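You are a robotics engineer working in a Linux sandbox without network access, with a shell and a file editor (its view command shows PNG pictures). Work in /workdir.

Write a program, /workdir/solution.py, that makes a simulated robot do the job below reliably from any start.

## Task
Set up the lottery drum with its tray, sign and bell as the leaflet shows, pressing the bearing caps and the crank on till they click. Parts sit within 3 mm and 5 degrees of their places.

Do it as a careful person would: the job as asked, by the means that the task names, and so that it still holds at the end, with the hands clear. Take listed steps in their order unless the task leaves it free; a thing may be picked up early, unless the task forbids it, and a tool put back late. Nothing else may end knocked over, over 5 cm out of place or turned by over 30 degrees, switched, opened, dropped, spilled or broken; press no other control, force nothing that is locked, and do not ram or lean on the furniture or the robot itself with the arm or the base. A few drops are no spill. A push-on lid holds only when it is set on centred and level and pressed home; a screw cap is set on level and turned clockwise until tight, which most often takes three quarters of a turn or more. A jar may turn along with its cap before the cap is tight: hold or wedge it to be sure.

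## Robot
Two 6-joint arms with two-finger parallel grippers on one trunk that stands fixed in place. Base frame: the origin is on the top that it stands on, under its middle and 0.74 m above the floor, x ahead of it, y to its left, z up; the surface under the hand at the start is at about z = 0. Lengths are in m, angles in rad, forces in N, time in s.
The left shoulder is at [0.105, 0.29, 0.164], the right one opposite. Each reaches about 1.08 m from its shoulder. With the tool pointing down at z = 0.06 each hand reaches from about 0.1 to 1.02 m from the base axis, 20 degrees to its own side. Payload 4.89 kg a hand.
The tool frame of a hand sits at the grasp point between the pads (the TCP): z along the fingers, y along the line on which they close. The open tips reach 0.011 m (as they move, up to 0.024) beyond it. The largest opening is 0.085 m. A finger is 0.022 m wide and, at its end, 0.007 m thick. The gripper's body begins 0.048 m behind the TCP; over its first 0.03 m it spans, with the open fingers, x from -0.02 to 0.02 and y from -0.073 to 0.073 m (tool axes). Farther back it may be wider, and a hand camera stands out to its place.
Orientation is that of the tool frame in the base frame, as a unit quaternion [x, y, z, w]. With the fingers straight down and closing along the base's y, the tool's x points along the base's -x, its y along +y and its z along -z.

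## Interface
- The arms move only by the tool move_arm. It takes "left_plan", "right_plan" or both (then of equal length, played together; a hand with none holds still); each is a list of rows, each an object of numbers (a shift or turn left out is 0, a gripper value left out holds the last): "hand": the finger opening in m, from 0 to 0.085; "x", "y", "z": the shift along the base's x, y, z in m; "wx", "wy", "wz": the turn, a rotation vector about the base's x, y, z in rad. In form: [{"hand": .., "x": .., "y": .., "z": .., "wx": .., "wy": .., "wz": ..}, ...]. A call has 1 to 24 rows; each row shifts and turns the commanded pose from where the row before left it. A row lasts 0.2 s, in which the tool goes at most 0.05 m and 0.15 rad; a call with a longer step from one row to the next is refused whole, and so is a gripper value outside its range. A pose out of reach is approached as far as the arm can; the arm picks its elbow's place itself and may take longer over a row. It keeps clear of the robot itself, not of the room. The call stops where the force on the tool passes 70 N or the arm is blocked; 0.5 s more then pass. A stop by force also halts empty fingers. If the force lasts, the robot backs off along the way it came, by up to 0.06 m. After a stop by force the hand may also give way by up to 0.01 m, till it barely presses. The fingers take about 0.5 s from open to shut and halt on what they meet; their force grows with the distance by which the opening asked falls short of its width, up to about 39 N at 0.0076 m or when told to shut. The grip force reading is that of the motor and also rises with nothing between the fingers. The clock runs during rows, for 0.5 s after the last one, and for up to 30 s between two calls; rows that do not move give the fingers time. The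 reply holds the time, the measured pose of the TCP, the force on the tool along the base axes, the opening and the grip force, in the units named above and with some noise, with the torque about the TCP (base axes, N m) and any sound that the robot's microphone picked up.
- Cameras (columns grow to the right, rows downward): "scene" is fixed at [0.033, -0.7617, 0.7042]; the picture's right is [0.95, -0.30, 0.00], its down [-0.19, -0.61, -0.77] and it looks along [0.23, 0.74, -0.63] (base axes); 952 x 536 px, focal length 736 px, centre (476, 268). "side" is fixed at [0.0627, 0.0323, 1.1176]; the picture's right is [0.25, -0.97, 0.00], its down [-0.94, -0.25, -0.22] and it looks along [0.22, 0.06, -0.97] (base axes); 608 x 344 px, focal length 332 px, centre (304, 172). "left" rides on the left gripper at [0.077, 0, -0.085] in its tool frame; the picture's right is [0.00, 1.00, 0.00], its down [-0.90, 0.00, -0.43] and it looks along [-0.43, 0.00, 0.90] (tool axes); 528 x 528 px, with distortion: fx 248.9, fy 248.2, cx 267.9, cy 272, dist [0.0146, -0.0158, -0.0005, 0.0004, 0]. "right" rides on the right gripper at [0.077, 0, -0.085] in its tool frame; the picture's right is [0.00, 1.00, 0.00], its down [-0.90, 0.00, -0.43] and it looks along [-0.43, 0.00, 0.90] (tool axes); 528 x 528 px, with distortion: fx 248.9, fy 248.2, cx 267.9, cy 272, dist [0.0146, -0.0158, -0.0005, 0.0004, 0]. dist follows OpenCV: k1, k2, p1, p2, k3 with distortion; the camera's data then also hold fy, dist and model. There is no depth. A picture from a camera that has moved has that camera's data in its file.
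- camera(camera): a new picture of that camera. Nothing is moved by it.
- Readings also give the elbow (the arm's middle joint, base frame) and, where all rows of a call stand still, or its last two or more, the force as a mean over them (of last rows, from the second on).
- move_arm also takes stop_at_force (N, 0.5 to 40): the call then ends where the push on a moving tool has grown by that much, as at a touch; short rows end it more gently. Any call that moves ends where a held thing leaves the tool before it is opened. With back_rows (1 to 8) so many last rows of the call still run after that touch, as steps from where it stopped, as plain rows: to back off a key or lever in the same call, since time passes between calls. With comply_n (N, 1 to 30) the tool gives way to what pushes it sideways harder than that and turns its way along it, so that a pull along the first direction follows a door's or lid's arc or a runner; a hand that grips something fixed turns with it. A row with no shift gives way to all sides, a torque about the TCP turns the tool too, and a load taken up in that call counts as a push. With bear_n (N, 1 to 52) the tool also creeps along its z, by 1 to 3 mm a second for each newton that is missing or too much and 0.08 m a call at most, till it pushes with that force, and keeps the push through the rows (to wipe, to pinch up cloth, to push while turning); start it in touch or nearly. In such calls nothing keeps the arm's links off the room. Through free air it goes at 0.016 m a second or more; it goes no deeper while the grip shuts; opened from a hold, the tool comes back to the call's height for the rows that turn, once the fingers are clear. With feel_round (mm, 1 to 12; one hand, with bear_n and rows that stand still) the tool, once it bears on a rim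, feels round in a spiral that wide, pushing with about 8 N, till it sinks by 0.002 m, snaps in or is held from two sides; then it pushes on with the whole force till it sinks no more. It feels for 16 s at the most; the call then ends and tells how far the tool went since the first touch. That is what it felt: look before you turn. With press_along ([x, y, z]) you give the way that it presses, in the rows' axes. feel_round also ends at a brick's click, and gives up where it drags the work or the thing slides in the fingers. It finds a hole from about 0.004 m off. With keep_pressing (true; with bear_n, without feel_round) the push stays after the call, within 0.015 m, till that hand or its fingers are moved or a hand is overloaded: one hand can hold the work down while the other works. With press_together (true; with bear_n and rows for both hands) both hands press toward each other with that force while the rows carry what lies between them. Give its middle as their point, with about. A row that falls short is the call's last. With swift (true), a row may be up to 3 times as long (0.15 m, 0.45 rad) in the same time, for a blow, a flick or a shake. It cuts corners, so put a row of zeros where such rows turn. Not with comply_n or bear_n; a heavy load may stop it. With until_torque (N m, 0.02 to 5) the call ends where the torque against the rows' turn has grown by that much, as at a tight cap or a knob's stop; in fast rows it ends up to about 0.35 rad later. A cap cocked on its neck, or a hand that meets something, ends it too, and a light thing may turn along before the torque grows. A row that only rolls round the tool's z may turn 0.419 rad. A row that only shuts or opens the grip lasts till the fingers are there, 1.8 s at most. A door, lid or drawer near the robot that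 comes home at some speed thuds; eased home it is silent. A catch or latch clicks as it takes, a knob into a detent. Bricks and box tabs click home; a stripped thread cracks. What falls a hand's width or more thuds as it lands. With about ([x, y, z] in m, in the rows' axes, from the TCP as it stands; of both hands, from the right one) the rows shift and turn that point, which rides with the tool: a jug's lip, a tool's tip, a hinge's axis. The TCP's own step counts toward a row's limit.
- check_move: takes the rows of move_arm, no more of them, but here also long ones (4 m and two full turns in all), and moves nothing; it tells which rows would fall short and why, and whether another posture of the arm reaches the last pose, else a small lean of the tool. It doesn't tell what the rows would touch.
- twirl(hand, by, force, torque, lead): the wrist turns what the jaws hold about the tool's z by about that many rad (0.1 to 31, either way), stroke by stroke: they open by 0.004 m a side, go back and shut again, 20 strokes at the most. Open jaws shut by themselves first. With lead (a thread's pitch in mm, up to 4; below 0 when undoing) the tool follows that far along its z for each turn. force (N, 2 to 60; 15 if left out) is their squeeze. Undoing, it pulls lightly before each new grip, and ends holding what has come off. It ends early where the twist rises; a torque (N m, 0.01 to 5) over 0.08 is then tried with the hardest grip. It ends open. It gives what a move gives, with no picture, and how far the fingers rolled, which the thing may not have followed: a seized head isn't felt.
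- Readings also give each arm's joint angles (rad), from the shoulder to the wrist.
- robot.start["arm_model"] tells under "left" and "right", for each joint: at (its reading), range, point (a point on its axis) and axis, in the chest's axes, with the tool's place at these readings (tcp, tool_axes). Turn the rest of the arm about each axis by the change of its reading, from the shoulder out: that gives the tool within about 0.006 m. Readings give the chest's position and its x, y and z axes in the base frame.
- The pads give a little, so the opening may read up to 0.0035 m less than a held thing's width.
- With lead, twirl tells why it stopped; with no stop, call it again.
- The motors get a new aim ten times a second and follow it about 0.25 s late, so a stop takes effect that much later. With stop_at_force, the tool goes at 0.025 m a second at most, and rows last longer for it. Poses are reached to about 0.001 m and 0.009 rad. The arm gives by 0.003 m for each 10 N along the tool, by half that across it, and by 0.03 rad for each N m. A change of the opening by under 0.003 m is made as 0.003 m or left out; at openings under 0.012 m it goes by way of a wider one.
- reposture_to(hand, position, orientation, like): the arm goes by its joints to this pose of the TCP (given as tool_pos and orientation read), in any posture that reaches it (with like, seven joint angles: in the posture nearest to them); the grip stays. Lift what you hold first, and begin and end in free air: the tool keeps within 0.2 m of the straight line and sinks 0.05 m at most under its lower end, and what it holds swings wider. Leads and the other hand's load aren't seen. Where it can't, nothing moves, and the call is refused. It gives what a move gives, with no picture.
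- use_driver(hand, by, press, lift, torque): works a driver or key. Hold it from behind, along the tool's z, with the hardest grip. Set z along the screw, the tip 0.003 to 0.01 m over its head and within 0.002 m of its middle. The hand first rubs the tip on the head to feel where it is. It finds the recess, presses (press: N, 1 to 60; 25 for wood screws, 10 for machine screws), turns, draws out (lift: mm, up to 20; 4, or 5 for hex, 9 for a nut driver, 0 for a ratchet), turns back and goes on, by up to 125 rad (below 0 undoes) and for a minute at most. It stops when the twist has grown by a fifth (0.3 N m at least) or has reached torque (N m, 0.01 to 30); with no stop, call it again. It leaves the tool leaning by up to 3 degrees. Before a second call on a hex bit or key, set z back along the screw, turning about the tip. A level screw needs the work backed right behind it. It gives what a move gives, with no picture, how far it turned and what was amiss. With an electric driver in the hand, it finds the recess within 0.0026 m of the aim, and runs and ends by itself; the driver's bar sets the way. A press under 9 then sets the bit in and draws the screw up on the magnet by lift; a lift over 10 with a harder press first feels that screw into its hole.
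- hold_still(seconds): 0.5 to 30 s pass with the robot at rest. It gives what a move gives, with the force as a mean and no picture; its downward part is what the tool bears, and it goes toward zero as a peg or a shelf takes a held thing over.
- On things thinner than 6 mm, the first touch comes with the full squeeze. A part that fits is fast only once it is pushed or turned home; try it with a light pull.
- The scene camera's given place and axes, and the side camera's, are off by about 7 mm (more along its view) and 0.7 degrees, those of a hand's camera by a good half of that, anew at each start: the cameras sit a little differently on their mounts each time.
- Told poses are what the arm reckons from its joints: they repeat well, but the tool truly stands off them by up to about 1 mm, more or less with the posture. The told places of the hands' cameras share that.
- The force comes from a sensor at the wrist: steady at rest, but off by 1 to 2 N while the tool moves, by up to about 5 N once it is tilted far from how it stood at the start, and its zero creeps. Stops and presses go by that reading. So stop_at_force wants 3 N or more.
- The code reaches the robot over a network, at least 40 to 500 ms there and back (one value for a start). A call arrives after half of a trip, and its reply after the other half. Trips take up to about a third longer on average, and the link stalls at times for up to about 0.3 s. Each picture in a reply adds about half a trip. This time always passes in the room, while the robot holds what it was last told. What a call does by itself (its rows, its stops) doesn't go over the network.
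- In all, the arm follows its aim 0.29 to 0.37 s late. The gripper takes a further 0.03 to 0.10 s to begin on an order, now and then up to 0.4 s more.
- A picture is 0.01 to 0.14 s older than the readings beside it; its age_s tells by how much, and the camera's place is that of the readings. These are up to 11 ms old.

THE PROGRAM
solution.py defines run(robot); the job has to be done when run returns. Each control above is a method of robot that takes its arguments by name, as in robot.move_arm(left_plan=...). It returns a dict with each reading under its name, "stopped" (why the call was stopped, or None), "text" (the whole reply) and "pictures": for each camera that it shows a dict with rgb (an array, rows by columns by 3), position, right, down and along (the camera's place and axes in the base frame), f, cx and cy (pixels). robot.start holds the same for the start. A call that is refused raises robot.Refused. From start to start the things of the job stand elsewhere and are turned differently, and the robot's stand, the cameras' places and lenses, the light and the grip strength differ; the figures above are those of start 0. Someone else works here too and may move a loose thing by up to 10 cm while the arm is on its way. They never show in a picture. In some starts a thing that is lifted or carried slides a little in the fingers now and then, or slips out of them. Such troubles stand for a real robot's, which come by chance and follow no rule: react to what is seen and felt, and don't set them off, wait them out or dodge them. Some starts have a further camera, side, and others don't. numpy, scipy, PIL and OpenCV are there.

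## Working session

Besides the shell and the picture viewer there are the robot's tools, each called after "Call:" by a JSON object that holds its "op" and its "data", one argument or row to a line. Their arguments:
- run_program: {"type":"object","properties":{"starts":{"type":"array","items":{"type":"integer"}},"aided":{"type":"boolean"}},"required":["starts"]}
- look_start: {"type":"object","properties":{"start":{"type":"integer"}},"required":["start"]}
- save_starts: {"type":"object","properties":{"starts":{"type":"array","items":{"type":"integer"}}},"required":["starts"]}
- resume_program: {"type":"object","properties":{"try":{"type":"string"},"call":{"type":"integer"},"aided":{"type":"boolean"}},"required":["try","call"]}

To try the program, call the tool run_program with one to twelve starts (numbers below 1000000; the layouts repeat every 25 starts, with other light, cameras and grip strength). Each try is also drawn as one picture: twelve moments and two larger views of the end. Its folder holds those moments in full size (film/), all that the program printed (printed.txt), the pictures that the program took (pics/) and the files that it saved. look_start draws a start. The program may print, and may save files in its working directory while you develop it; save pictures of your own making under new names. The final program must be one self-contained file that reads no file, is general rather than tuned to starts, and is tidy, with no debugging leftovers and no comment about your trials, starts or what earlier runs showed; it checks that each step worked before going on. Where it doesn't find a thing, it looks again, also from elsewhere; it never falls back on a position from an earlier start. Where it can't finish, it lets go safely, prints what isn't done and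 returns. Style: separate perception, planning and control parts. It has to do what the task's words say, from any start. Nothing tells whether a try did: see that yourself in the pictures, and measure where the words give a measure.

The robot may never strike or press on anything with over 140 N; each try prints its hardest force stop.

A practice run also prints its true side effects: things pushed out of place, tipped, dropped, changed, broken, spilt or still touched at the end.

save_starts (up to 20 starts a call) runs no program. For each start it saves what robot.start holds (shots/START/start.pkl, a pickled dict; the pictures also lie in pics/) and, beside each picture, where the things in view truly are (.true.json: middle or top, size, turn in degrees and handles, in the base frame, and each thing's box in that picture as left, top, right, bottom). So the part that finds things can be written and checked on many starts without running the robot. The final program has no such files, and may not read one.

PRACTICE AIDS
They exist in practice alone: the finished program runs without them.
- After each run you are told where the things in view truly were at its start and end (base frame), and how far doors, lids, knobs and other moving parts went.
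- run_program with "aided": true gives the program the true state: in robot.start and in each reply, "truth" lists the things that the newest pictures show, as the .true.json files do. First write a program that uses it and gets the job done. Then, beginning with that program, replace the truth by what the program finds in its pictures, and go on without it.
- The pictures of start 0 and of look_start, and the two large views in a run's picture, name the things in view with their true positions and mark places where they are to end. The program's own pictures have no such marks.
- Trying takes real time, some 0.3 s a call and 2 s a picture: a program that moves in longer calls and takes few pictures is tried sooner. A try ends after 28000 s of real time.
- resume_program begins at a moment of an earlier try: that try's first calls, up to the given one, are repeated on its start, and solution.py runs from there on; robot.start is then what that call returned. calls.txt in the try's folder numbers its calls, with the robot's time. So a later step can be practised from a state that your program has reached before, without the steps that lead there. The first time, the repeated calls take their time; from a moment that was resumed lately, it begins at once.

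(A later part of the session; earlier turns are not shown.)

View /workdir/tmp/o.png

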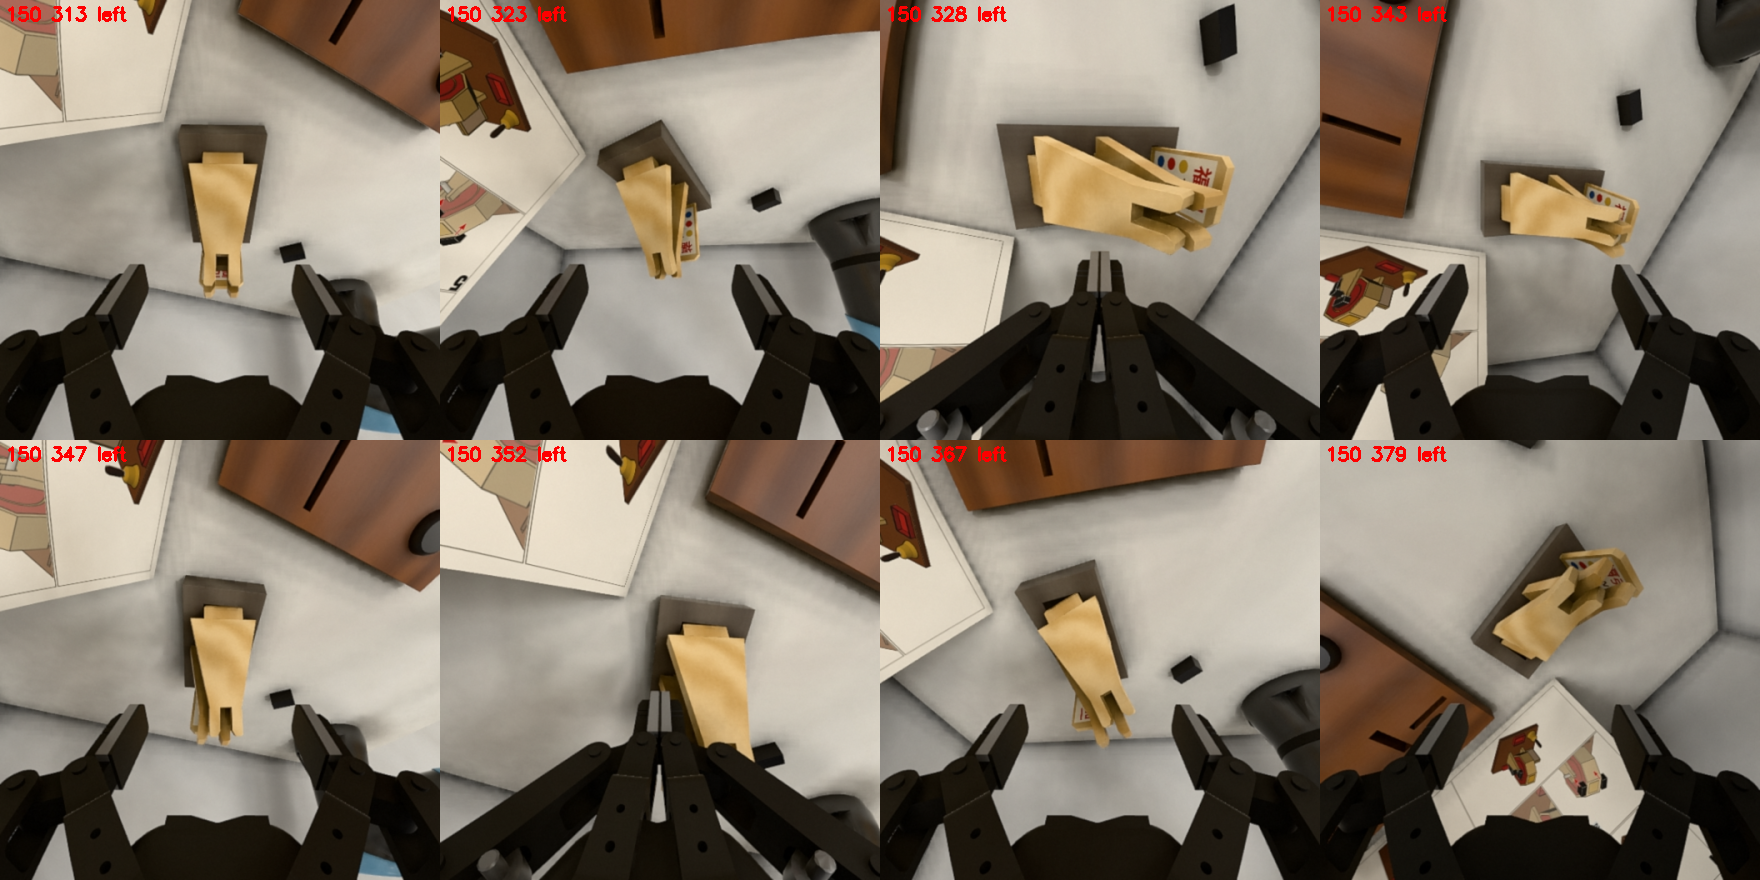

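```bash
cd /workdir && ls && wc -l src/*.py && cat src/i_job.py
```

```text
build.py
exp
pics
runs
shots
solution.py
solution_v1.py
src
src_bak1
src_bak10
src_bak11
src_bak12
src_bak13
src_bak2
src_bak3
src_bak4
src_bak5
src_bak6
src_bak7
src_bak8
src_bak9
start0
tmp
   229 src/a_geometry.py
   178 src/b_parts.py
   107 src/c_robot.py
   650 src/d_perception.py
   559 src/e_planning.py
   309 src/f_control.py
   295 src/g_lookout.py
   260 src/h_fitter.py
   244 src/i_job.py
  2831 total

# =============================================================================
# The job
# =============================================================================

ATTEMPTS = 8
CRANK_ROLLS = np.array([81, -81, 99, -99, 63, -63, 117, -117]) * DEG  # turns at which the drum lies still on its posts


class Job:
    """Goes through the leaflet's steps in order, and tries a step anew when it has gone wrong."""

    def __init__(self, robot):
        self.arms, self.scene = Arms(robot), Scene()
        self.pilot = Pilot(self.arms, self.scene)
        self.lookout = Lookout(self.pilot)
        self.fitter = Fitter(self.lookout)
        self.clicked, self.shoves = set(), []

    def seated(self, name):
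        return self.scene.holders.get(name) in ("base", "drum") and name not in self.scene.doubtful

    def done(self, name):
        return self.seated(name) and (name in self.clicked or not name.startswith("cap"))

    def holder(self, name):
        return next((hand for hand, load in self.pilot.loads.items() if load and load.name == name), None)

    def bodies(self, name):
        return self.pilot.obstacles(name) + [(ARM_FEET, SAME)]

    def stops(self, name):
        area = self.lookout.kit_area()._replace(reach=(0.2, 0.36))
        return free_stops(kind_of(name), grid_of(area, 0.02).reshape(-1, 3), self.bodies(name))

    def pick(self, name, carry):
        with self.pilot.working_at(carry.hand, self.scene.poses[name] @ carry.grasp.tool):
            self.fitter.pick(name, carry)

    def put(self, skill, hand, target):
        with self.pilot.working_at(hand, target @ inverse(self.pilot.loads[hand].pose)):
            skill(hand, target)

    def put_aside(self, hand):
        load = self.pilot.loads[hand]
        for stops in self.stops(load.name):
            stop = plan_put(self.pilot.space(hand, alone=True), load, stops)
            if stop is not None:
                return self.put(self.fitter.set_down, hand, stop)
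        raise Trouble(f"there is no place to set the {load.name} down")

    def relay(self, name, fitting, targets, leads_on):
        """Takes a part to a free place from which it can go on to a target.  Tells whether a hand could."""
        relay = plan_relay(self.pilot.spaces(name), kind_of(name), fitting, self.scene.poses[name], targets,
                           self.stops(name), leads_on)
        if relay:
            self.pick(name, relay)
            self.put(self.fitter.set_down, relay.hand, relay.target)
        return bool(relay)

    def move_away(self, name):
        kind = kind_of(name)
        return self.relay(name, grasps_of(kind.shape, kind.grips), list(self.scene.seat(name) @ kind.twins), anyhow)

    def free_arms(self):
        """Sets the bell elsewhere if it stands where a shoulder has to swing for the work."""
        pose = self.scene.poses.get("bell")
        if pose is not None and any(cramps(hand, self.arms.joints(hand)[0], [(BELL, pose)]) for hand in HANDS):
            self.move_away("bell")

    def hindering(self, name):
        """The parts, not yet fitted, that keep the fingers from a part."""
        kind, poses = kind_of(name), self.scene.poses
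        grasps = grasps_of(kind.shape, [*kind.grips, *kind.spares])

        def choice(*left_out):
            return len(usable(self.pilot.spaces(*left_out), kind.shape, grasps, [poses[name]], anyhow, STEEPEST))

        return [other for other in STEPS if other in poses and not self.seated(other)
                and 0 < gap(poses[name], poses[other])[0] < 0.2 and choice(name, other) > choice(name)]

    def free_part(self, name):
        """Slides a part that no hand can grip into the open; if it stays put, takes a neighbour away instead.

        Tells whether there was anything to try.
        """
        shape, pose = kind_of(name).shape, self.scene.poses[name]
        earlier = [shove for start, shove in self.shoves if np.linalg.norm(start - place(pose, shape.centre)) < 0.02]
        shove = plan_shove(self.pilot.spaces(name), shape, pose, self.bodies(name), earlier)
        if (not shove or len(earlier) > 1) and any(map(self.move_away, self.hindering(name))):
            return True
        if shove:
            self.shoves.append((place(pose, shape.centre), shove))
            with self.pilot.working_at(shove.hand, shove.tool):
                self.fitter.shove(name, shove)
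        return bool(shove)

    def lay_ready(self, name, targets, leads_on):
        """Gives a carry of a part to one of the targets.  Where there is none, the part is first moved elsewhere."""
        scene, kind = self.scene, kind_of(name)
        fitting = grasps_of(kind.shape, kind.grips)
        for _ in range(5):
            spaces = self.pilot.spaces(name)
            if carry := plan_carry(spaces, kind.shape, fitting, scene.poses[name], targets, leads_on):
                return carry
            if not (fitting := usable(spaces, kind.shape, fitting, targets, leads_on)):
                scene.doubtful.add("base")
                raise Trouble("no hand has room at its place")
            if not self.relay(name, fitting, targets, leads_on) and (scene.holders[name] or not self.free_part(name)):
                break
            self.lookout.clear_doubts()
        scene.doubtful.add(name)
        self.pilot.leeway += 0.03
        raise Trouble("no hand can take it to its place")

    def fetch(self, name, targets, leads_on):
        """Gets a part into a hand that can take it to one of the targets.  Gives that hand and target."""
        for _ in range(3):
            if not self.holder(name):
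                self.pick(name, self.lay_ready(name, targets, leads_on))
            hand = self.holder(name)
            target = plan_put(self.pilot.space(hand, alone=True), self.pilot.loads[hand], targets, leads_on)
            if target is not None:
                return hand, target
            self.put_aside(hand)
            self.lookout.clear_doubts()
        raise Trouble("it does not lie right in the hand")

    def fit_part(self, name):
        clicks = self.arms.clicks
        if not self.seated(name):
            targets = [self.scene.seat(name) @ twin for twin in kind_of(name).twins]
            hand, target = self.fetch(name, targets, anyhow)
            self.put(self.fitter.seat, hand, target)
            if not name.startswith("cap"):
                self.lookout.confirm(name, [self.pilot.view(hand)])
        if name.startswith("cap"):
            if self.arms.clicks == clicks:
                self.fitter.press_cap(name)
            self.clicked.add(name)

    def fit_crank(self):
        """The crank goes on with its arm about level, so the drum is first turned to match."""
        scene = self.scene

        def targets(rolls):
            return [scene.seat("crank") @ turn(roll * X) for roll in rolls]

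        def backing(hand, target, tool):
            base, spaces = scene.poses["base"], self.pilot.spaces("crank")
            return plan_backing(spaces[hand], backings(spaces[OTHER[hand]], base), base, target, tool)

        def backed(*way):
            return backing(*way) is not None

        rolls = CRANK_ROLLS
        if not self.holder("crank"):
            carry = self.lay_ready("crank", targets(rolls), backed)
            roll = rotation_between(SAME, inverse(scene.seat("crank")) @ carry.target)[0]
            self.fitter.turn_drum(roll, 20 * DEG, 3.5 * DEG)
        if np.abs(rolls - scene.roll_of("drum")).min() < 10 * DEG:
            rolls = [scene.roll_of("drum")]
        hand, target = self.fetch("crank", targets(rolls), backed)
        stand = backing(hand, target, target @ inverse(self.pilot.loads[hand].pose))
        with self.pilot.working_at(OTHER[hand], stand):
            self.fitter.press_crank(hand, target, stand)
        swing = -0.5 * scene.roll_of("crank")  # the crank's weight turns the drum part of the way back
        scene.move("drum", scene.poses["drum"] @ turn(swing * X))

    def level_drum(self):
        """Turns the drum until its hatch is on top, as the leaflet shows it, and sees that the crank is on."""
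        self.fitter.turn_drum(0.0, 50 * DEG, 2.5 * DEG)
        self.lookout.confirm("crank", [self.pilot.view(hand) for hand in HANDS])

    def inspect(self):
        """Looks whether the loose parts still sit in their places."""
        views = self.lookout.views_of("base", 2)
        self.lookout.measure("base", views)
        for name in ("tray", "sign", "bell"):
            if self.seated(name):
                self.lookout.confirm(name, views)
        self.fitter.turn_drum(0.0, 20 * DEG, 3.5 * DEG)

    def persist(self, title, action):
        """Tries an action until it works.  A part that will not go to its place is set down and gripped anew."""
        misfit = False
        for attempt in range(ATTEMPTS):
            try:
                self.fitter.note_drops()
                for hand, load in self.pilot.loads.items():
                    if load and (load.name != title or misfit or attempt % 3 == 2):
                        self.put_aside(hand)
                self.lookout.clear_doubts()
                return action()
            except Trouble as trouble:
                print(f"{title}: {trouble}.")
                misfit = isinstance(trouble, Misfit)
        if not self.done(title):
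            raise Trouble(f"gave up on the {title}")

    def do_step(self, name):
        source = "rack" if name in RACK_PLACES else name
        if source not in self.scene.poses and not self.holder(name):
            self.lookout.find(source)
        if name != "crank":
            self.fit_part(name)
        elif not self.seated(name):
            self.fit_crank()
        if name == "crank":
            self.level_drum()

    def assemble(self):
        self.lookout.survey()
        for _ in range(3):
            for name in STEPS:
                if not self.done(name):
                    self.persist("room for the arms", self.free_arms)
                    self.lookout.calibrate()
                    self.persist(name, functools.partial(self.do_step, name))
            self.persist("last look", self.inspect)
            if all(map(self.done, STEPS)):
                return

    def withdraw(self):
        """Sets down what is still held and takes both hands clear."""
        self.fitter.note_drops()
        for hand in HANDS:
            with contextlib.suppress(Trouble):
                if self.pilot.loads[hand]:
                    self.put_aside(hand)
        for hand in 2 * sorted(HANDS, key=lambda hand: self.arms.pose(hand)[2, 3]):
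            with contextlib.suppress(Trouble):
                self.pilot.park(hand)


def run(robot):
    job = Job(robot)
    try:
        job.assemble()
    except Trouble as trouble:
        print(f"Stopped: {trouble}.")
    job.withdraw()
    missing = [name for name in STEPS if not job.done(name)]
    print(f"Not done: {', '.join(missing)}." if missing else "The lottery drum is set up.")
```

```bash
cd /workdir && cat src/h_fitter.py
```

```text
HARDEST_PRESS = 52.0


def _ring(radius, count):
    return [radius * np.array([np.cos(angle), np.sin(angle)]) for angle in np.arange(count) * 2 * np.pi / count]


# Where a part is tried, aside from where its seat is seen: on the base's top, and across the axle.
PECKS = [offset for radius, count in ((1.0, 6), (1.9, 11), (2.9, 12))
         for offset in _ring(0, 1) + _ring(radius * MM, count)]
CRANK_PECKS = np.array([(0, 0), (0, 2.5), (2.5, 0), (0, -2.5), (-2.5, 0),
                        (0, 5), (2.5, 2.5), (-2.5, 2.5), (0, 7.5)]) * MM


def in_pads(tool, pose, grasp):
    """A part's pose in the tool's frame once the pads have centred and squared it."""
    error = inverse(pose @ grasp.tool) @ tool
    slide = np.r_[error[:3, 3], Rotation.from_matrix(error[:3, :3]).as_rotvec()] * (1, 0, 1, 0, 1, 0)
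    return inverse(grasp.tool @ twist(slide))


class Fitter:
    """The skills of the job: to pick, to set down, to seat, to press and to turn.  Each checks its outcome."""

    def __init__(self, lookout):
        self.lookout, self.pilot, self.arms, self.scene = lookout, lookout.pilot, lookout.arms, lookout.scene

    def _approach(self, hand, goal, opening=None):
        """Brings a hand down to a pose after a look from above.  Gives that view and one from the pose."""
        self.pilot.go_over(hand, goal, opening)
        views = [self.pilot.view(hand)]
        sunk = self._track(hand, views)
        self.lookout.review(views[0])
        self.pilot.come_down(hand, shift(z=sunk) @ goal)
        views.append(self.pilot.view(hand))
        self._track(hand, views)
        return views

    def _track(self, hand, views):
        """Follows up where a held part is in the fingers.  Tells how much lower it hangs than it did."""
        load = self.pilot.loads[hand]
        if load is None:
            return 0.0
        if self.arms.opening(hand) < 0.4 * load.grasp.width:
            raise Trouble("the hand lost its hold")
        pose = slid_in_hand(load.shape, load.gripped, views)
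        self.pilot.loads[hand] = load._replace(pose=pose)
        views[-1].loads = self.pilot.carried()
        return (self.arms.pose(hand) @ (load.pose - pose))[2, 3]

    def _leave(self, hand, opening):
        self.arms.set_fingers(hand, opening)
        self.arms.straight(hand, backed_off(self.arms.aim[hand], STAND_OFF), 0.01)

    def pick(self, name, carry):
        arms, scene, hand, grasp = self.arms, self.scene, carry.hand, carry.grasp
        shape = kind_of(name).shape
        views = self._approach(hand, backed_off(scene.poses[name] @ grasp.tool, STAND_OFF), carry.opening)
        self.lookout.measure(name, views[1:])
        tool = scene.poses[name] @ grasp.tool
        try:
            if arms.feel(hand, backed_off(tool, 0.75 * STAND_OFF), 6, 0.005) or arms.feel(hand, tool, 6, 0.005):
                raise Trouble("the fingers met something on the way to it")
            arms.settle(hand, tool)
            held = in_pads(arms.pose(hand), scene.poses[name], grasp)
            if between_pads(shape, scene.poses[name], self.pilot.view(hand)) < 0.3:
                raise Trouble("it is not between the fingers")
            # Empty fingers reach farther as they shut, so they first go only a little past the part's width.
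            arms.set_fingers(hand, (grasp.width - 8 * MM) * (grasp.width > 0.014))
            if abs(arms.opening(hand) - grasp.width) > 4.5 * MM:
                raise Trouble("the fingers did not shut on it")
            arms.set_fingers(hand, 0)
        except Trouble:
            scene.doubtful.add(name)
            self._leave(hand, carry.opening)
            raise
        self.pilot.loads[hand] = Load(shape, held, held, name, grasp, carry.target)
        scene.remove(name)
        if arms.feel(hand, shift(z=LIFT) @ arms.aim[hand], 15, 0.005):
            raise Trouble("it did not lift freely")

    def note_drops(self):
        """Gives up the loads that are no longer between the fingers."""
        for hand, load in self.pilot.loads.items():
            if load:
                with contextlib.suppress(Trouble):
                    self.arms.rest(hand)
                if self.arms.opening(hand) < 0.4 * load.grasp.width:
                    print(f"The {load.name} slipped out of the {hand} hand.")
                    self.pilot.loads[hand] = None
                    self.scene.add(load.name, shift(*self.arms.pose(hand)[:2, 3]) @ kind_of(load.name).rests[0])
                    self.scene.doubtful.add(load.name)

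    def _let_go(self, hand, pose, holder=None):
        load = self.pilot.loads[hand]
        self.pilot.loads[hand] = None
        self.scene.add(load.name, pose, holder)
        self._leave(hand, release_opening(load.grasp))

    def set_down(self, hand, stop):
        """Sets the held part down on the table."""
        arms, loads = self.arms, self.pilot.loads
        self._approach(hand, shift(z=0.025) @ stop @ inverse(loads[hand].pose))
        tool = stop @ inverse(loads[hand].pose)
        if not arms.feel(hand, shift(z=0.012) @ tool, 4) and not arms.feel(hand, shift(z=-0.012) @ tool, 4, 1.5 * MM):
            raise Trouble("it did not come to rest on the table")
        self.scene.doubtful.add(loads[hand].name)
        self._let_go(hand, stop)

    def shove(self, name, shove):
        """Slides a part along with the shut fingertips, which lie on it or push it from behind."""
        arms, scene, hand = self.arms, self.scene, shove.hand
        self._approach(hand, shift(z=0.03) @ shove.tool, 0.0)
        if (barred := arms.short_of(hand, between(shove.tool, shift(*shove.way) @ shove.tool))) is not None:
            self.pilot.shun(hand, barred)
            raise Trouble(f"the {hand} hand has no room to slide it")
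        scene.doubtful.add(name)
        touched = arms.feel(hand, shift(z=0 if shove.pushing else -4 * MM) @ shove.tool, 4, 1.5 * MM)
        if touched:
            arms.play({hand: [shift(z=-MM) @ arms.aim[hand]] * 2})
        if touched or shove.pushing:
            arms.feel(hand, shift(*shove.way - touched * MM * Z) @ arms.aim[hand], 15 if touched else 5, 0.005)
            scene.move(name, shift(*(arms.pose(hand) - shove.tool)[:2, 3]) @ scene.poses[name])
        arms.nudge({hand: 0.05 * Z}, 5)

    def _tool_for(self, hand, relative, out=0.0):
        """The tool's pose with the held part at a pose on the base, or so far out of it."""
        load = self.pilot.loads[hand]
        return self.scene.poses["base"] @ shift(*out * STEPS[load.name].side) @ relative @ inverse(load.pose)

    def _short_of(self, hand, relative):
        """How far the held part has yet to slide to a pose on the base."""
        load = self.pilot.loads[hand]
        now = inverse(self.scene.poses["base"]) @ self.arms.pose(hand) @ load.pose
        return (now - relative)[:3, 3] @ STEPS[load.name].side

    def _line_up(self, hand, relative, out):
        """Takes the held part straight out so far from a pose on the base, and then exactly before that pose."""
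        arms, load, tool = self.arms, self.pilot.loads[hand], self._tool_for(hand, relative, out)
        way = (out - self._short_of(hand, relative)) * self.scene.poses["base"][:3, :3] @ STEPS[load.name].side
        arms.play({hand: rows_to(arms.aim[hand], shift(*way) @ arms.aim[hand], 0.005) + [tool] * 2})
        arms.settle(hand, tool, load.pose[:3, 3])

    def _peck(self, hand, relative, out):
        """Lowers the held part toward a pose on the base from so far over it.  Tells how far over it it lands."""
        self._line_up(hand, relative, out)
        landed = self.arms.feel(hand, shift(z=-out - 0.01) @ self.arms.aim[hand], 6, 1.2 * MM)
        return self._short_of(hand, relative) if landed else -np.inf

    def _slide_in(self, hand, relative):
        """Lowers the held part into its seat.  Where it lands on the rim, it is lifted and tried a little aside."""
        entry, landings = STEPS[self.pilot.loads[hand].name].entry, []
        self.arms.feel(hand, self._tool_for(hand, relative, entry + 3 * MM), 5, 0.005)
        out = self._short_of(hand, relative) + 1.5 * MM
        for offset in PECKS:
            landings.append(self._peck(hand, shift(*offset) @ relative, out))
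            if not -7 * MM < landings[-1] < entry + 0.015:
                break
            if landings[-1] < np.clip(max(landings) - 0.75 * entry, min(0.3 * entry, 3 * MM), 0.012):
                return
            out = min(landings) + entry + 2 * MM
        self._line_up(hand, relative, out + 0.012)
        self.scene.doubtful.add("base")
        raise Misfit("it did not go into its seat")

    def seat(self, hand, target):
        """Lowers the held part into its place on the base and lets go."""
        name, relative = self.pilot.loads[hand].name, inverse(self.scene.poses["base"]) @ target
        hover = self._tool_for(hand, relative, 0.11 if name == "drum" else STEPS[name].entry + 0.025)
        self.lookout.measure("base", self._approach(hand, hover))
        self._slide_in(hand, relative)
        self._let_go(hand, self.scene.poses["base"] @ relative, "base")

    def press_cap(self, name):
        """Presses a seated cap down with the shut fingertips, harder and harder, until it clicks."""
        arms, clicks, lift = self.arms, self.arms.clicks, 0.025
        poses, costs = cap_presses(self.scene.seat(name), np.sign(STEPS[name].seat[0, 3]))
        hand, over = self.pilot.go_to_best(HANDS, [shift(z=lift) @ pose for pose in poses], costs, 0.0, 2 * MM)
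        touched = arms.feel(hand, shift(z=-lift - 6 * MM) @ over, 5, 2 * MM)
        seated = touched and arms.pose(hand)[2, 3] < over[2, 3] - lift + 4 * MM
        for force in np.linspace(16, HARDEST_PRESS, 5) if seated else []:
            if arms.clicks == clicks:
                arms.bear(hand, -Z, force)
        arms.nudge({hand: 0.05 * Z}, 5)
        if arms.clicks == clicks:
            self.scene.doubtful.add(name)
            raise Trouble("it did not click" if seated else "it does not sit on its post")

    def _push_on(self, hand, relative, stand):
        """Pushes the held crank along the axle against the other hand, the harder the farther on it is.

        Tells whether it went home; if not, it is drawn off again.
        """
        arms, helper, clicks, entry = self.arms, OTHER[hand], self.arms.clicks, STEPS["crank"].entry
        side, zeros = self.scene.poses["base"][:3, 0], {each: arms.force(each) for each in HANDS}

        def left():
            return self._short_of(hand, relative) + (stand - arms.pose(helper))[:3, 3] @ side

        for _ in range(45):
            push = (arms.force(hand) - zeros[hand]) @ side
            allowed = np.interp(left(), (4 * MM, 11 * MM), (HARDEST_PRESS, 10))
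            if arms.clicks > clicks or push > allowed or left() < -7 * MM:
                break
            arms.creep(hand, -1.3 * MM * side, zeros[hand], stand)
        home = arms.clicks > clicks or (push > HARDEST_PRESS and left() < 2 * MM)
        arms.unload(zeros)
        for _ in range(0 if home else 16):
            if left() < entry + 2 * MM:
                arms.creep(hand, 2 * MM * side, zeros[hand], stand)
        return home

    def press_crank(self, hand, target, backing):
        """Presses the held crank onto the axle until it clicks, while the other hand backs the axle's far end."""
        arms, scene, helper, entry = self.arms, self.scene, OTHER[hand], STEPS["crank"].entry
        relative, behind = inverse(scene.poses["base"]) @ target, inverse(scene.poses["base"]) @ backing
        views = self._approach(helper, scene.poses["base"] @ shift(-BACKING_GAP) @ behind, 0.0)
        views += self._approach(hand, self._tool_for(hand, relative, entry + 0.008))
        self.lookout.measure("base", views)
        stand = scene.poses["base"] @ behind
        try:
            if arms.feel(helper, stand, 4, 2 * MM):
                if gap(stand, arms.pose(helper))[0] > 3 * MM:
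                    raise Trouble("the hand behind the axle met something")
                stand = arms.pose(helper)
            for offset in CRANK_PECKS:
                arms.settle(helper, stand)
                self._line_up(hand, shift(0, *offset) @ relative, entry + 4 * MM)
                if self._push_on(hand, relative, stand):
                    break
            else:
                self._line_up(hand, relative, entry + 0.008)
                raise Misfit("it did not click")
        finally:
            arms.nudge({helper: -BACKING_GAP * scene.poses["base"][:3, 0]}, 2)
        self._let_go(hand, scene.poses["base"] @ relative, "drum")

    def turn_drum(self, goal, span, tolerance):
        """Turns the mounted drum by its faces to an angle, from within a span of where it was."""
        arms, scene, opening = self.arms, self.scene, DRUM_GRIP.width * MM + RELEASE_GAP
        for _ in range(8):
            missing = wrap(goal - self.lookout.drum_roll(span))
            if abs(missing) < tolerance:
                return
            stroke = plan_stroke(self.pilot.spaces(*scene.group("drum")), scene.seat("drum"), missing)
            if stroke is None:
                return
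            hand, span = stroke.hand, 45 * DEG if "crank" in scene.group("drum") else 20 * DEG
            self.pilot.make_way(hand, *stroke.poses[::8])
            self._approach(hand, backed_off(stroke.poses[0], STAND_OFF), opening)
            try:
                if not arms.feel(hand, stroke.poses[0], 5, 0.005):
                    arms.settle(hand, stroke.poses[0])
                    arms.set_fingers(hand, 0)
                    start = arms.pose(hand)
                    arms.play({hand: stroke.poses[1:]}, stop_at_force=20)
                    scene.move("drum", arms.pose(hand) @ inverse(start) @ scene.poses["drum"])
            finally:
                self._leave(hand, opening)
```

```bash
cd /workdir && cat src/g_lookout.py
```

```text
# Likeness from which a thing counts as found without a closer look, after one, for want of a better,
# and as worth a look.
SURE, CONFIRMED, FAIR, LIKELY = 0.62, 0.5, 0.45, 0.36
WIDE_LOOK, SEARCH_LOOK, NEAR_LOOK = 0.36, 0.28, 0.17
# Seen from the leaflet: the part of the table on which the kit lies, and the spots at which to look for it.
KIT_AREA, KIT_EDGE, TABLE_FRONT, TABLE_BACK = Area(shift(-0.29, 0.035), (0.33, 0.5)), -0.43, -0.7, 0.08
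SPOTS = ((-0.26, -0.22), (-0.26, 0.28), (-0.48, 0.14), (-0.12, 0.33),
         (-0.42, 0.42), (-0.48, -0.18), (-0.3, 0.03), (-0.1, -0.3))


class Lookout:
    """Finds the things with the hands' cameras and keeps the scene up to date."""

    def __init__(self, pilot):
        self.pilot, self.arms, self.scene = pilot, pilot.arms, pilot.scene
        self.hatch_known = False
        self.uncalibrated = list(HANDS)
        self.missed = set()

    def kit_area(self):
        return KIT_AREA._replace(middle=self.scene.poses["leaflet"] @ KIT_AREA.middle)

    def spots(self):
        return [place(self.scene.poses["leaflet"], (x, y, 0.02)) for x, y in SPOTS]

    def look_at(self, point, height, left_out=(), earlier=(), side=None):
        """A new view of a point from a height, from a given side or from another one than some earlier views."""
        bodies = self.scene.bodies(*left_out) + [(MAST, SAME), (ARM_FEET, SAME)]
        hands = [hand for hand in HANDS if not self.pilot.loads[hand]]
        poses, costs = looks_at(point, height, bodies, [view.eye for view in earlier], side)
        hand, _ = self.pilot.go_to_best(hands, poses, costs, WIDEST)
        return self.pilot.view(hand)

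    def survey(self):
        """Finds the leaflet, the walls and all things of the kit, and calibrates the cameras on the base."""
        arms, pilot, scene = self.arms, self.pilot, self.scene
        pictures = arms.robot.start["pictures"]
        overviews = [pilot.view(camera, picture) for camera, picture in pictures.items() if camera not in HANDS]
        views = [pilot.view(hand, pictures.get(hand)) for hand in HANDS]
        arms.nudge({hand: (0.45 - arms.aim[hand][2, 3]) * Z for hand in HANDS}, 8)
        views += [pilot.view(hand) for hand in HANDS]
        pilot.early_pans = {hand: self._safe_pans(hand, overviews + views) for hand in HANDS}
        views += self._find_leaflet()
        scene.walls = walls_around(scene.poses["leaflet"], views)
        views += [self.look_at(spot, WIDE_LOOK) for spot in self.spots()[:2]]
        self.find("base", views, sure=CONFIRMED)
        views += self.calibrate(views)
        for name in ("rack", "drum", "bell", "tray", "crank", "cap 1", "cap 2"):
            with contextlib.suppress(Trouble):
                self.find(name, views)
            if name == "bell":
                pilot.early_pans.clear()

    def _safe_pans(self, hand, views):
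        """The pans that take a shoulder no farther over the table, nor up to anything that may be the bell."""
        pan, around = self.arms.joints(hand)[0], Area(mirrored(hand, shift(*ARM_FOOT)), (0.18, 0.18))
        low, high = free_pans(hand, pan, [(MAST, SAME)] + [(BELL, shift(*spot)) for spot in golden_spots(views, around)])
        return max(low, min(pan, 0) - 0.03), high

    def _find_leaflet(self):
        views = []
        for hand, (y, tilt) in itertools.product(HANDS[::-1], ((-0.14, 20), (-0.02, 20), (-0.25, 30), (0.08, 30))):
            poses = [mirrored(hand, shift(x, y + aside, 0.42) @ turn(-tilt * DEG * Y) @ DOWN)
                     for x in (0.36, 0.33) for aside in (0, -0.05, -0.1)]
            free = rank_poses(self.pilot.space(hand), poses, 0.1 * np.arange(6), self.arms.joints(hand), WIDEST)
            with contextlib.suppress(Trouble):
                if free:
                    self.pilot.go(hand, min(free, key=first)[1])
                    views.append(self.pilot.view(hand))
                    score, pose = search_leaflet(views)
                    if score > 0.45:
                        self.scene.add("leaflet", pose)
                        return views
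        raise Trouble("the leaflet is not to be seen")

    def calibrate(self, earlier=()):
        """Calibrates the hands' cameras that still need it and can get over the base.  Gives the views taken."""
        views = []
        for hand in sorted(self.uncalibrated, key=lambda hand: self.arms.pose(hand)[2, 3]):
            with contextlib.suppress(Trouble):
                views += self._calibrate(hand, [view for view in earlier if view.mount is self.pilot.mounts[hand]])
                self.uncalibrated.remove(hand)
        return views

    def _calibrate(self, hand, earlier):
        """Corrects where a hand's camera sits, from its earlier views of the base and three with the wrist rolled."""
        base, views = self.scene.poses["base"], []
        poses = [shift(*base[:2, 3] + (x, y), 0.27) @ DOWN
                 for x in (-0.04, 0, 0.04, 0.08, 0.12) for y in (-0.04, 0, 0.04)]
        self.pilot.go_to_best([hand], poses, [5 * np.linalg.norm(pose[:2, 3] - base[:2, 3]) for pose in poses])
        posture = self.arms.joints(hand)
        for roll in (-1.9, 0.0, 1.9) if posture[5] < 0 else (1.9, 0.0, -1.9):
            with contextlib.suppress(Trouble):
                self.pilot.go(hand, np.r_[posture[:5], roll])
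            views.append(self.pilot.view(hand))
        earlier, others = best_views(earlier, BASE, base[:3, 3], 3), self.scene.bodies("base")
        self.scene.move("base", fit(BASE, base, earlier + views, others, reaches=(10, 6, 3, 2.5), calibrate=True))
        return views

    def _sought(self, name):
        """The shape to look for under a name, and the things that may hide it."""
        scene = self.scene
        shape = scene.whole(name) if name in scene.poses else FULL_RACK if name == "rack" else kind_of(name).shape
        return shape, self.scene.bodies(*scene.group(name)) + [(MAST, SAME), (ARM_FEET, SAME)]

    def _may_have_fallen(self, name):
        return name in STEPS and (name in self.scene.poses or name in self.missed)

    def _weighed(self, name, found, views):
        """Some likely poses of a thing, best first, with their likeness lowered by how odd each would be."""
        scene, (shape, others), weighed = self.scene, self._sought(name), []
        for score, pose in found:
            x, y, _ = place(inverse(scene.poses["leaflet"]) @ pose, shape.centre)
            if TABLE_FRONT < x < TABLE_BACK and (y > KIT_EDGE or name in scene.poses):
                toppled = pose[2, :3] @ scene.poses.get(name, pose)[2, :3] < 0.9
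                odds = credit(shape, pose, views, others) * (1 - 0.2 * (y < KIT_EDGE)) * (1 - 0.04 * toppled)
                weighed.append((score * odds, pose))
        return sorted(weighed, key=first, reverse=True)

    def _search(self, name, views, area):
        """Likely poses of a thing, with all that sits on it, in an area."""
        (shape, others), kind, fallen = self._sought(name), kind_of(name), self._may_have_fallen(name)
        rests = headings(kind.rests if fallen else kind.rests[:1], kind.twins if shape is kind.shape else [SAME])
        found = search(shape, rests, views, area, others, *[self.scene.floor] * fallen)
        for niche in self.scene.niches(name) if fallen else []:
            found.append(judged(shape, niche, best_views(views, shape, place(niche, shape.centre), 4), others, SEATED))
        return self._weighed(name, found, views)

    def _closer(self, name, pose):
        """Looks at a likely pose from several sides.  Gives the best pose's likeness, that pose and the views."""
        (shape, others), fallen = self._sought(name), self._may_have_fallen(name)
        point, views = place(pose, shape.centre), []
        for _ in range(2 + fallen):
            views.append(self.look_at(point, NEAR_LOOK + 0.1 * (shape.radius > 0.08), self.scene.group(name), views))
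        found = self._search(name, views, Area(shift(*point[:2]), (0.03 + shape.radius,) * 2))
        more = [polish(shape, pose, views, others)]
        if fallen:
            more += [(score - 0.04, tumbled) for score, tumbled in search_tumbled(shape, views, point, others)]
        score, pose = max(found + self._weighed(name, more, views), key=first, default=(0.0, pose))
        return score, self._right_way_up(name, pose, views) if fallen and score > LIKELY else pose, views

    def _right_way_up(self, name, pose, views):
        """A hollow part has the same outline when upside down: gives the pose in which its closed end looks plain."""
        shape, others = self._sought(name)
        if shape not in CLOSED_ENDS:
            return pose
        end, options = CLOSED_ENDS[shape], []
        for option in (pose, pose @ turn(np.pi * Y, shape.centre)):
            side = option[:3, :3] @ end.normal
            if side[2] > -0.3 and not hollowness(end, option, views, others):
                with contextlib.suppress(Trouble):
                    views.append(self.look_at(place(pose, shape.centre), NEAR_LOOK, [name], side=side))
            options.append((min(hollowness(end, option, views, others), default=0.41 - 0.27 * abs(side[2])), option))
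        return min(options, key=first)[1]

    def _leads(self, name, views):
        """Looks for a thing where it was last and then all over the table, and gives its likely poses one by one.

        A part that leans on something looks little like one that lies flat, so after each round come some faint leads.
        """
        scene, shape, fallen, followed = self.scene, kind_of(name).shape, self._may_have_fallen(name), []
        rounds = [[None], self.spots()[2:]] if views else [self.spots()]
        if name in scene.poses:
            last = place(scene.poses[name], shape.centre) * (1, 1, 0) + 0.02 * Z
            rounds = [[last, last], sorted(self.spots(), key=lambda spot: np.linalg.norm(spot - last))]

        def fresh(found, least):
            for score, pose in sorted(found, key=first, reverse=True):
                point = place(pose, shape.centre)
                if score > least and all(np.linalg.norm(point - old) > max(0.025, 0.8 * shape.radius * fallen)
                                         or score > faint + 0.2 for faint, old in followed):
                    followed.append((score, point))
                    yield score, pose

        leads = []
        for spots in rounds:
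            for spot in spots:
                with contextlib.suppress(Trouble):
                    if spot is not None:
                        views.append(self.look_at(spot, SEARCH_LOOK, scene.group(name), views[-2:]))
                    area = self.kit_area() if spot is None else Area(shift(*spot[:2]), (0.2, 0.2))
                    found = self._search(name, views, area)
                    yield from itertools.islice(fresh(found, LIKELY), 4 - 2 * fallen)
                    leads += found
            yield from itertools.islice(fresh(leads, 0.06 if fallen else LIKELY), 2 + len(spots) // 2)

    def find(self, name, views=None, sure=SURE):
        """Follows the leads to a thing until the pictures confirm one; failing that, takes the best if it is fair."""
        views, best = [] if views is None else views, (FAIR, None)
        plainness = 0.1 * name.startswith("cap")  # many things look a little like a cap
        for score, pose in self._leads(name, views):
            with contextlib.suppress(Trouble):
                if score < sure + plainness:
                    score, pose, close = self._closer(name, pose)
                    views += close
                best = max(best, (score, pose), key=first)
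            if best[0] > CONFIRMED + 1.5 * plainness + 0.03 * self._may_have_fallen(name):
                break
        if best[1] is None:
            self.missed.add(name)
            raise Trouble(f"the {name} is not to be found")
        self._enter(name, best[1])

    def _enter(self, name, pose):
        scene = self.scene
        seated = self._may_have_fallen(name) and scene.sits(name, pose)
        if name == "drum":
            self.hatch_known = not self._may_have_fallen(name)
        if name in scene.poses:
            scene.move(name, pose)
        elif name == "rack":
            for part, seat in RACK_PLACES.items():
                scene.add(part, pose @ seat, "rack")
        scene.add(name, pose, ("drum" if name == "crank" else "base") if seated else None)
        scene.doubtful.discard(name)
        if seated:
            scene.centre(name)

    def clear_doubts(self):
        """Finds again what was not where it had been."""
        scene = self.scene
        for name in [name for name in ("base", "rack", *STEPS) if name in scene.doubtful and name in scene.poses]:
            if scene.holders[name]:
                self.find("rack" if scene.holders[name] == "rack" else "base")
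                if self.shows(name, self.views_of(name, 2)) > LIKELY:
                    scene.doubtful.discard(name)
                    continue
            self.find(name, sure=1.0)

    def views_of(self, name, count):
        shape, pose, views = kind_of(name).shape, self.scene.poses[name], []
        top = place(pose, shape.corners)[:, 2].max()
        for _ in range(count):
            views.append(self.look_at(place(pose, shape.centre), max(top + 0.08, NEAR_LOOK),
                                      self.scene.group(name), views))
        return views

    def shows(self, name, views):
        """How well some views show a thing at the place where it is taken to be.  The sign may lean in its slot."""
        poses = [self.scene.poses[name] @ turn(lean * DEG * X) for lean in ((0, -3, 3) if name == "sign" else (0,))]
        return max(judged(kind_of(name).shape, pose, views, self.scene.bodies(name), SEATED)[0] for pose in poses)

    def confirm(self, name, views):
        """Makes sure that a part sits in its place; where some views leave a doubt, by two close ones."""
        if self.shows(name, views) < CONFIRMED and self.shows(name, self.views_of(name, 2)) < LIKELY:
            self.scene.doubtful.add(name)
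            raise Trouble(f"the {name} is not to be seen in its place")

    def measure(self, name, views):
        """Takes a thing's exact pose from close views."""
        shape, others = kind_of(name).shape, self.scene.bodies(name)
        score, pose = judged(shape, self.scene.poses[name], views, others, LYING, (7, 4, 2.5))
        for way in (X, -X, Y, -Y) if score < SURE else ():
            better, shifted = judged(shape, shift(*9 * MM * way) @ pose, views, others, LYING, (13, 7, 4, 2.5))
            if better > score + 0.05:
                score, pose = better, shifted
        if score < LIKELY:
            self.scene.doubtful.add(name)
            raise Trouble(f"the {name} is not where it was")
        self.scene.move(name, pose)

    def review(self, view):
        """Checks the loose things in a view, and follows up those that have been moved."""
        scene, moved = self.scene, []
        for name in [name for name, holder in scene.holders.items() if holder is None and name != "leaflet"]:
            shape, pose, others = kind_of(name).shape, scene.poses[name], self.scene.bodies(name)
            if likeness(shape, pose, [view], others)[1] < 0.3 or self.shows(name, [view]) > LIKELY:
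                continue
            for score, found in self._search(name, [view], Area(shift(*pose[:2, 3]), (0.13, 0.13)))[:1]:
                distance = np.linalg.norm(place(found, shape.centre) - place(pose, shape.centre))
                if score > CONFIRMED + 0.1 and distance > 4 * MM:
                    scene.move(name, found)
                    moved.append(name)
                    if found[2, :3] @ pose[2, :3] < 0.9:
                        scene.doubtful.add(name)
        if moved:
            raise Trouble(f"the {' and the '.join(moved)} had been moved")

    def drum_roll(self, span):
        """Looks how far the mounted drum is turned from where the leaflet shows it.  An unseen hatch is below."""
        scene, views = self.scene, self.views_of("drum", 2)
        self.measure("base", views)
        others = self.scene.bodies(*scene.group("drum"))
        pose = scene.seat("drum") @ turn(scene.roll_of("drum") * X)
        score, pose = search_roll(scene.whole("drum"), pose, views, others, span)
        if score < LIKELY:
            raise Trouble("the drum is not to be seen on its posts")
        if not self.hatch_known and "crank" not in scene.group("drum"):
            contrasts, faces = hatch_contrasts(pose, views), pose @ DRUM_FACES
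            self.hatch_known = contrasts.max() > 0.08
            pose = faces[np.argmax(contrasts if self.hatch_known else -faces[:, 2, 2])]
        scene.move("drum", pose)
        scene.centre("drum")
        return scene.roll_of("drum")
```

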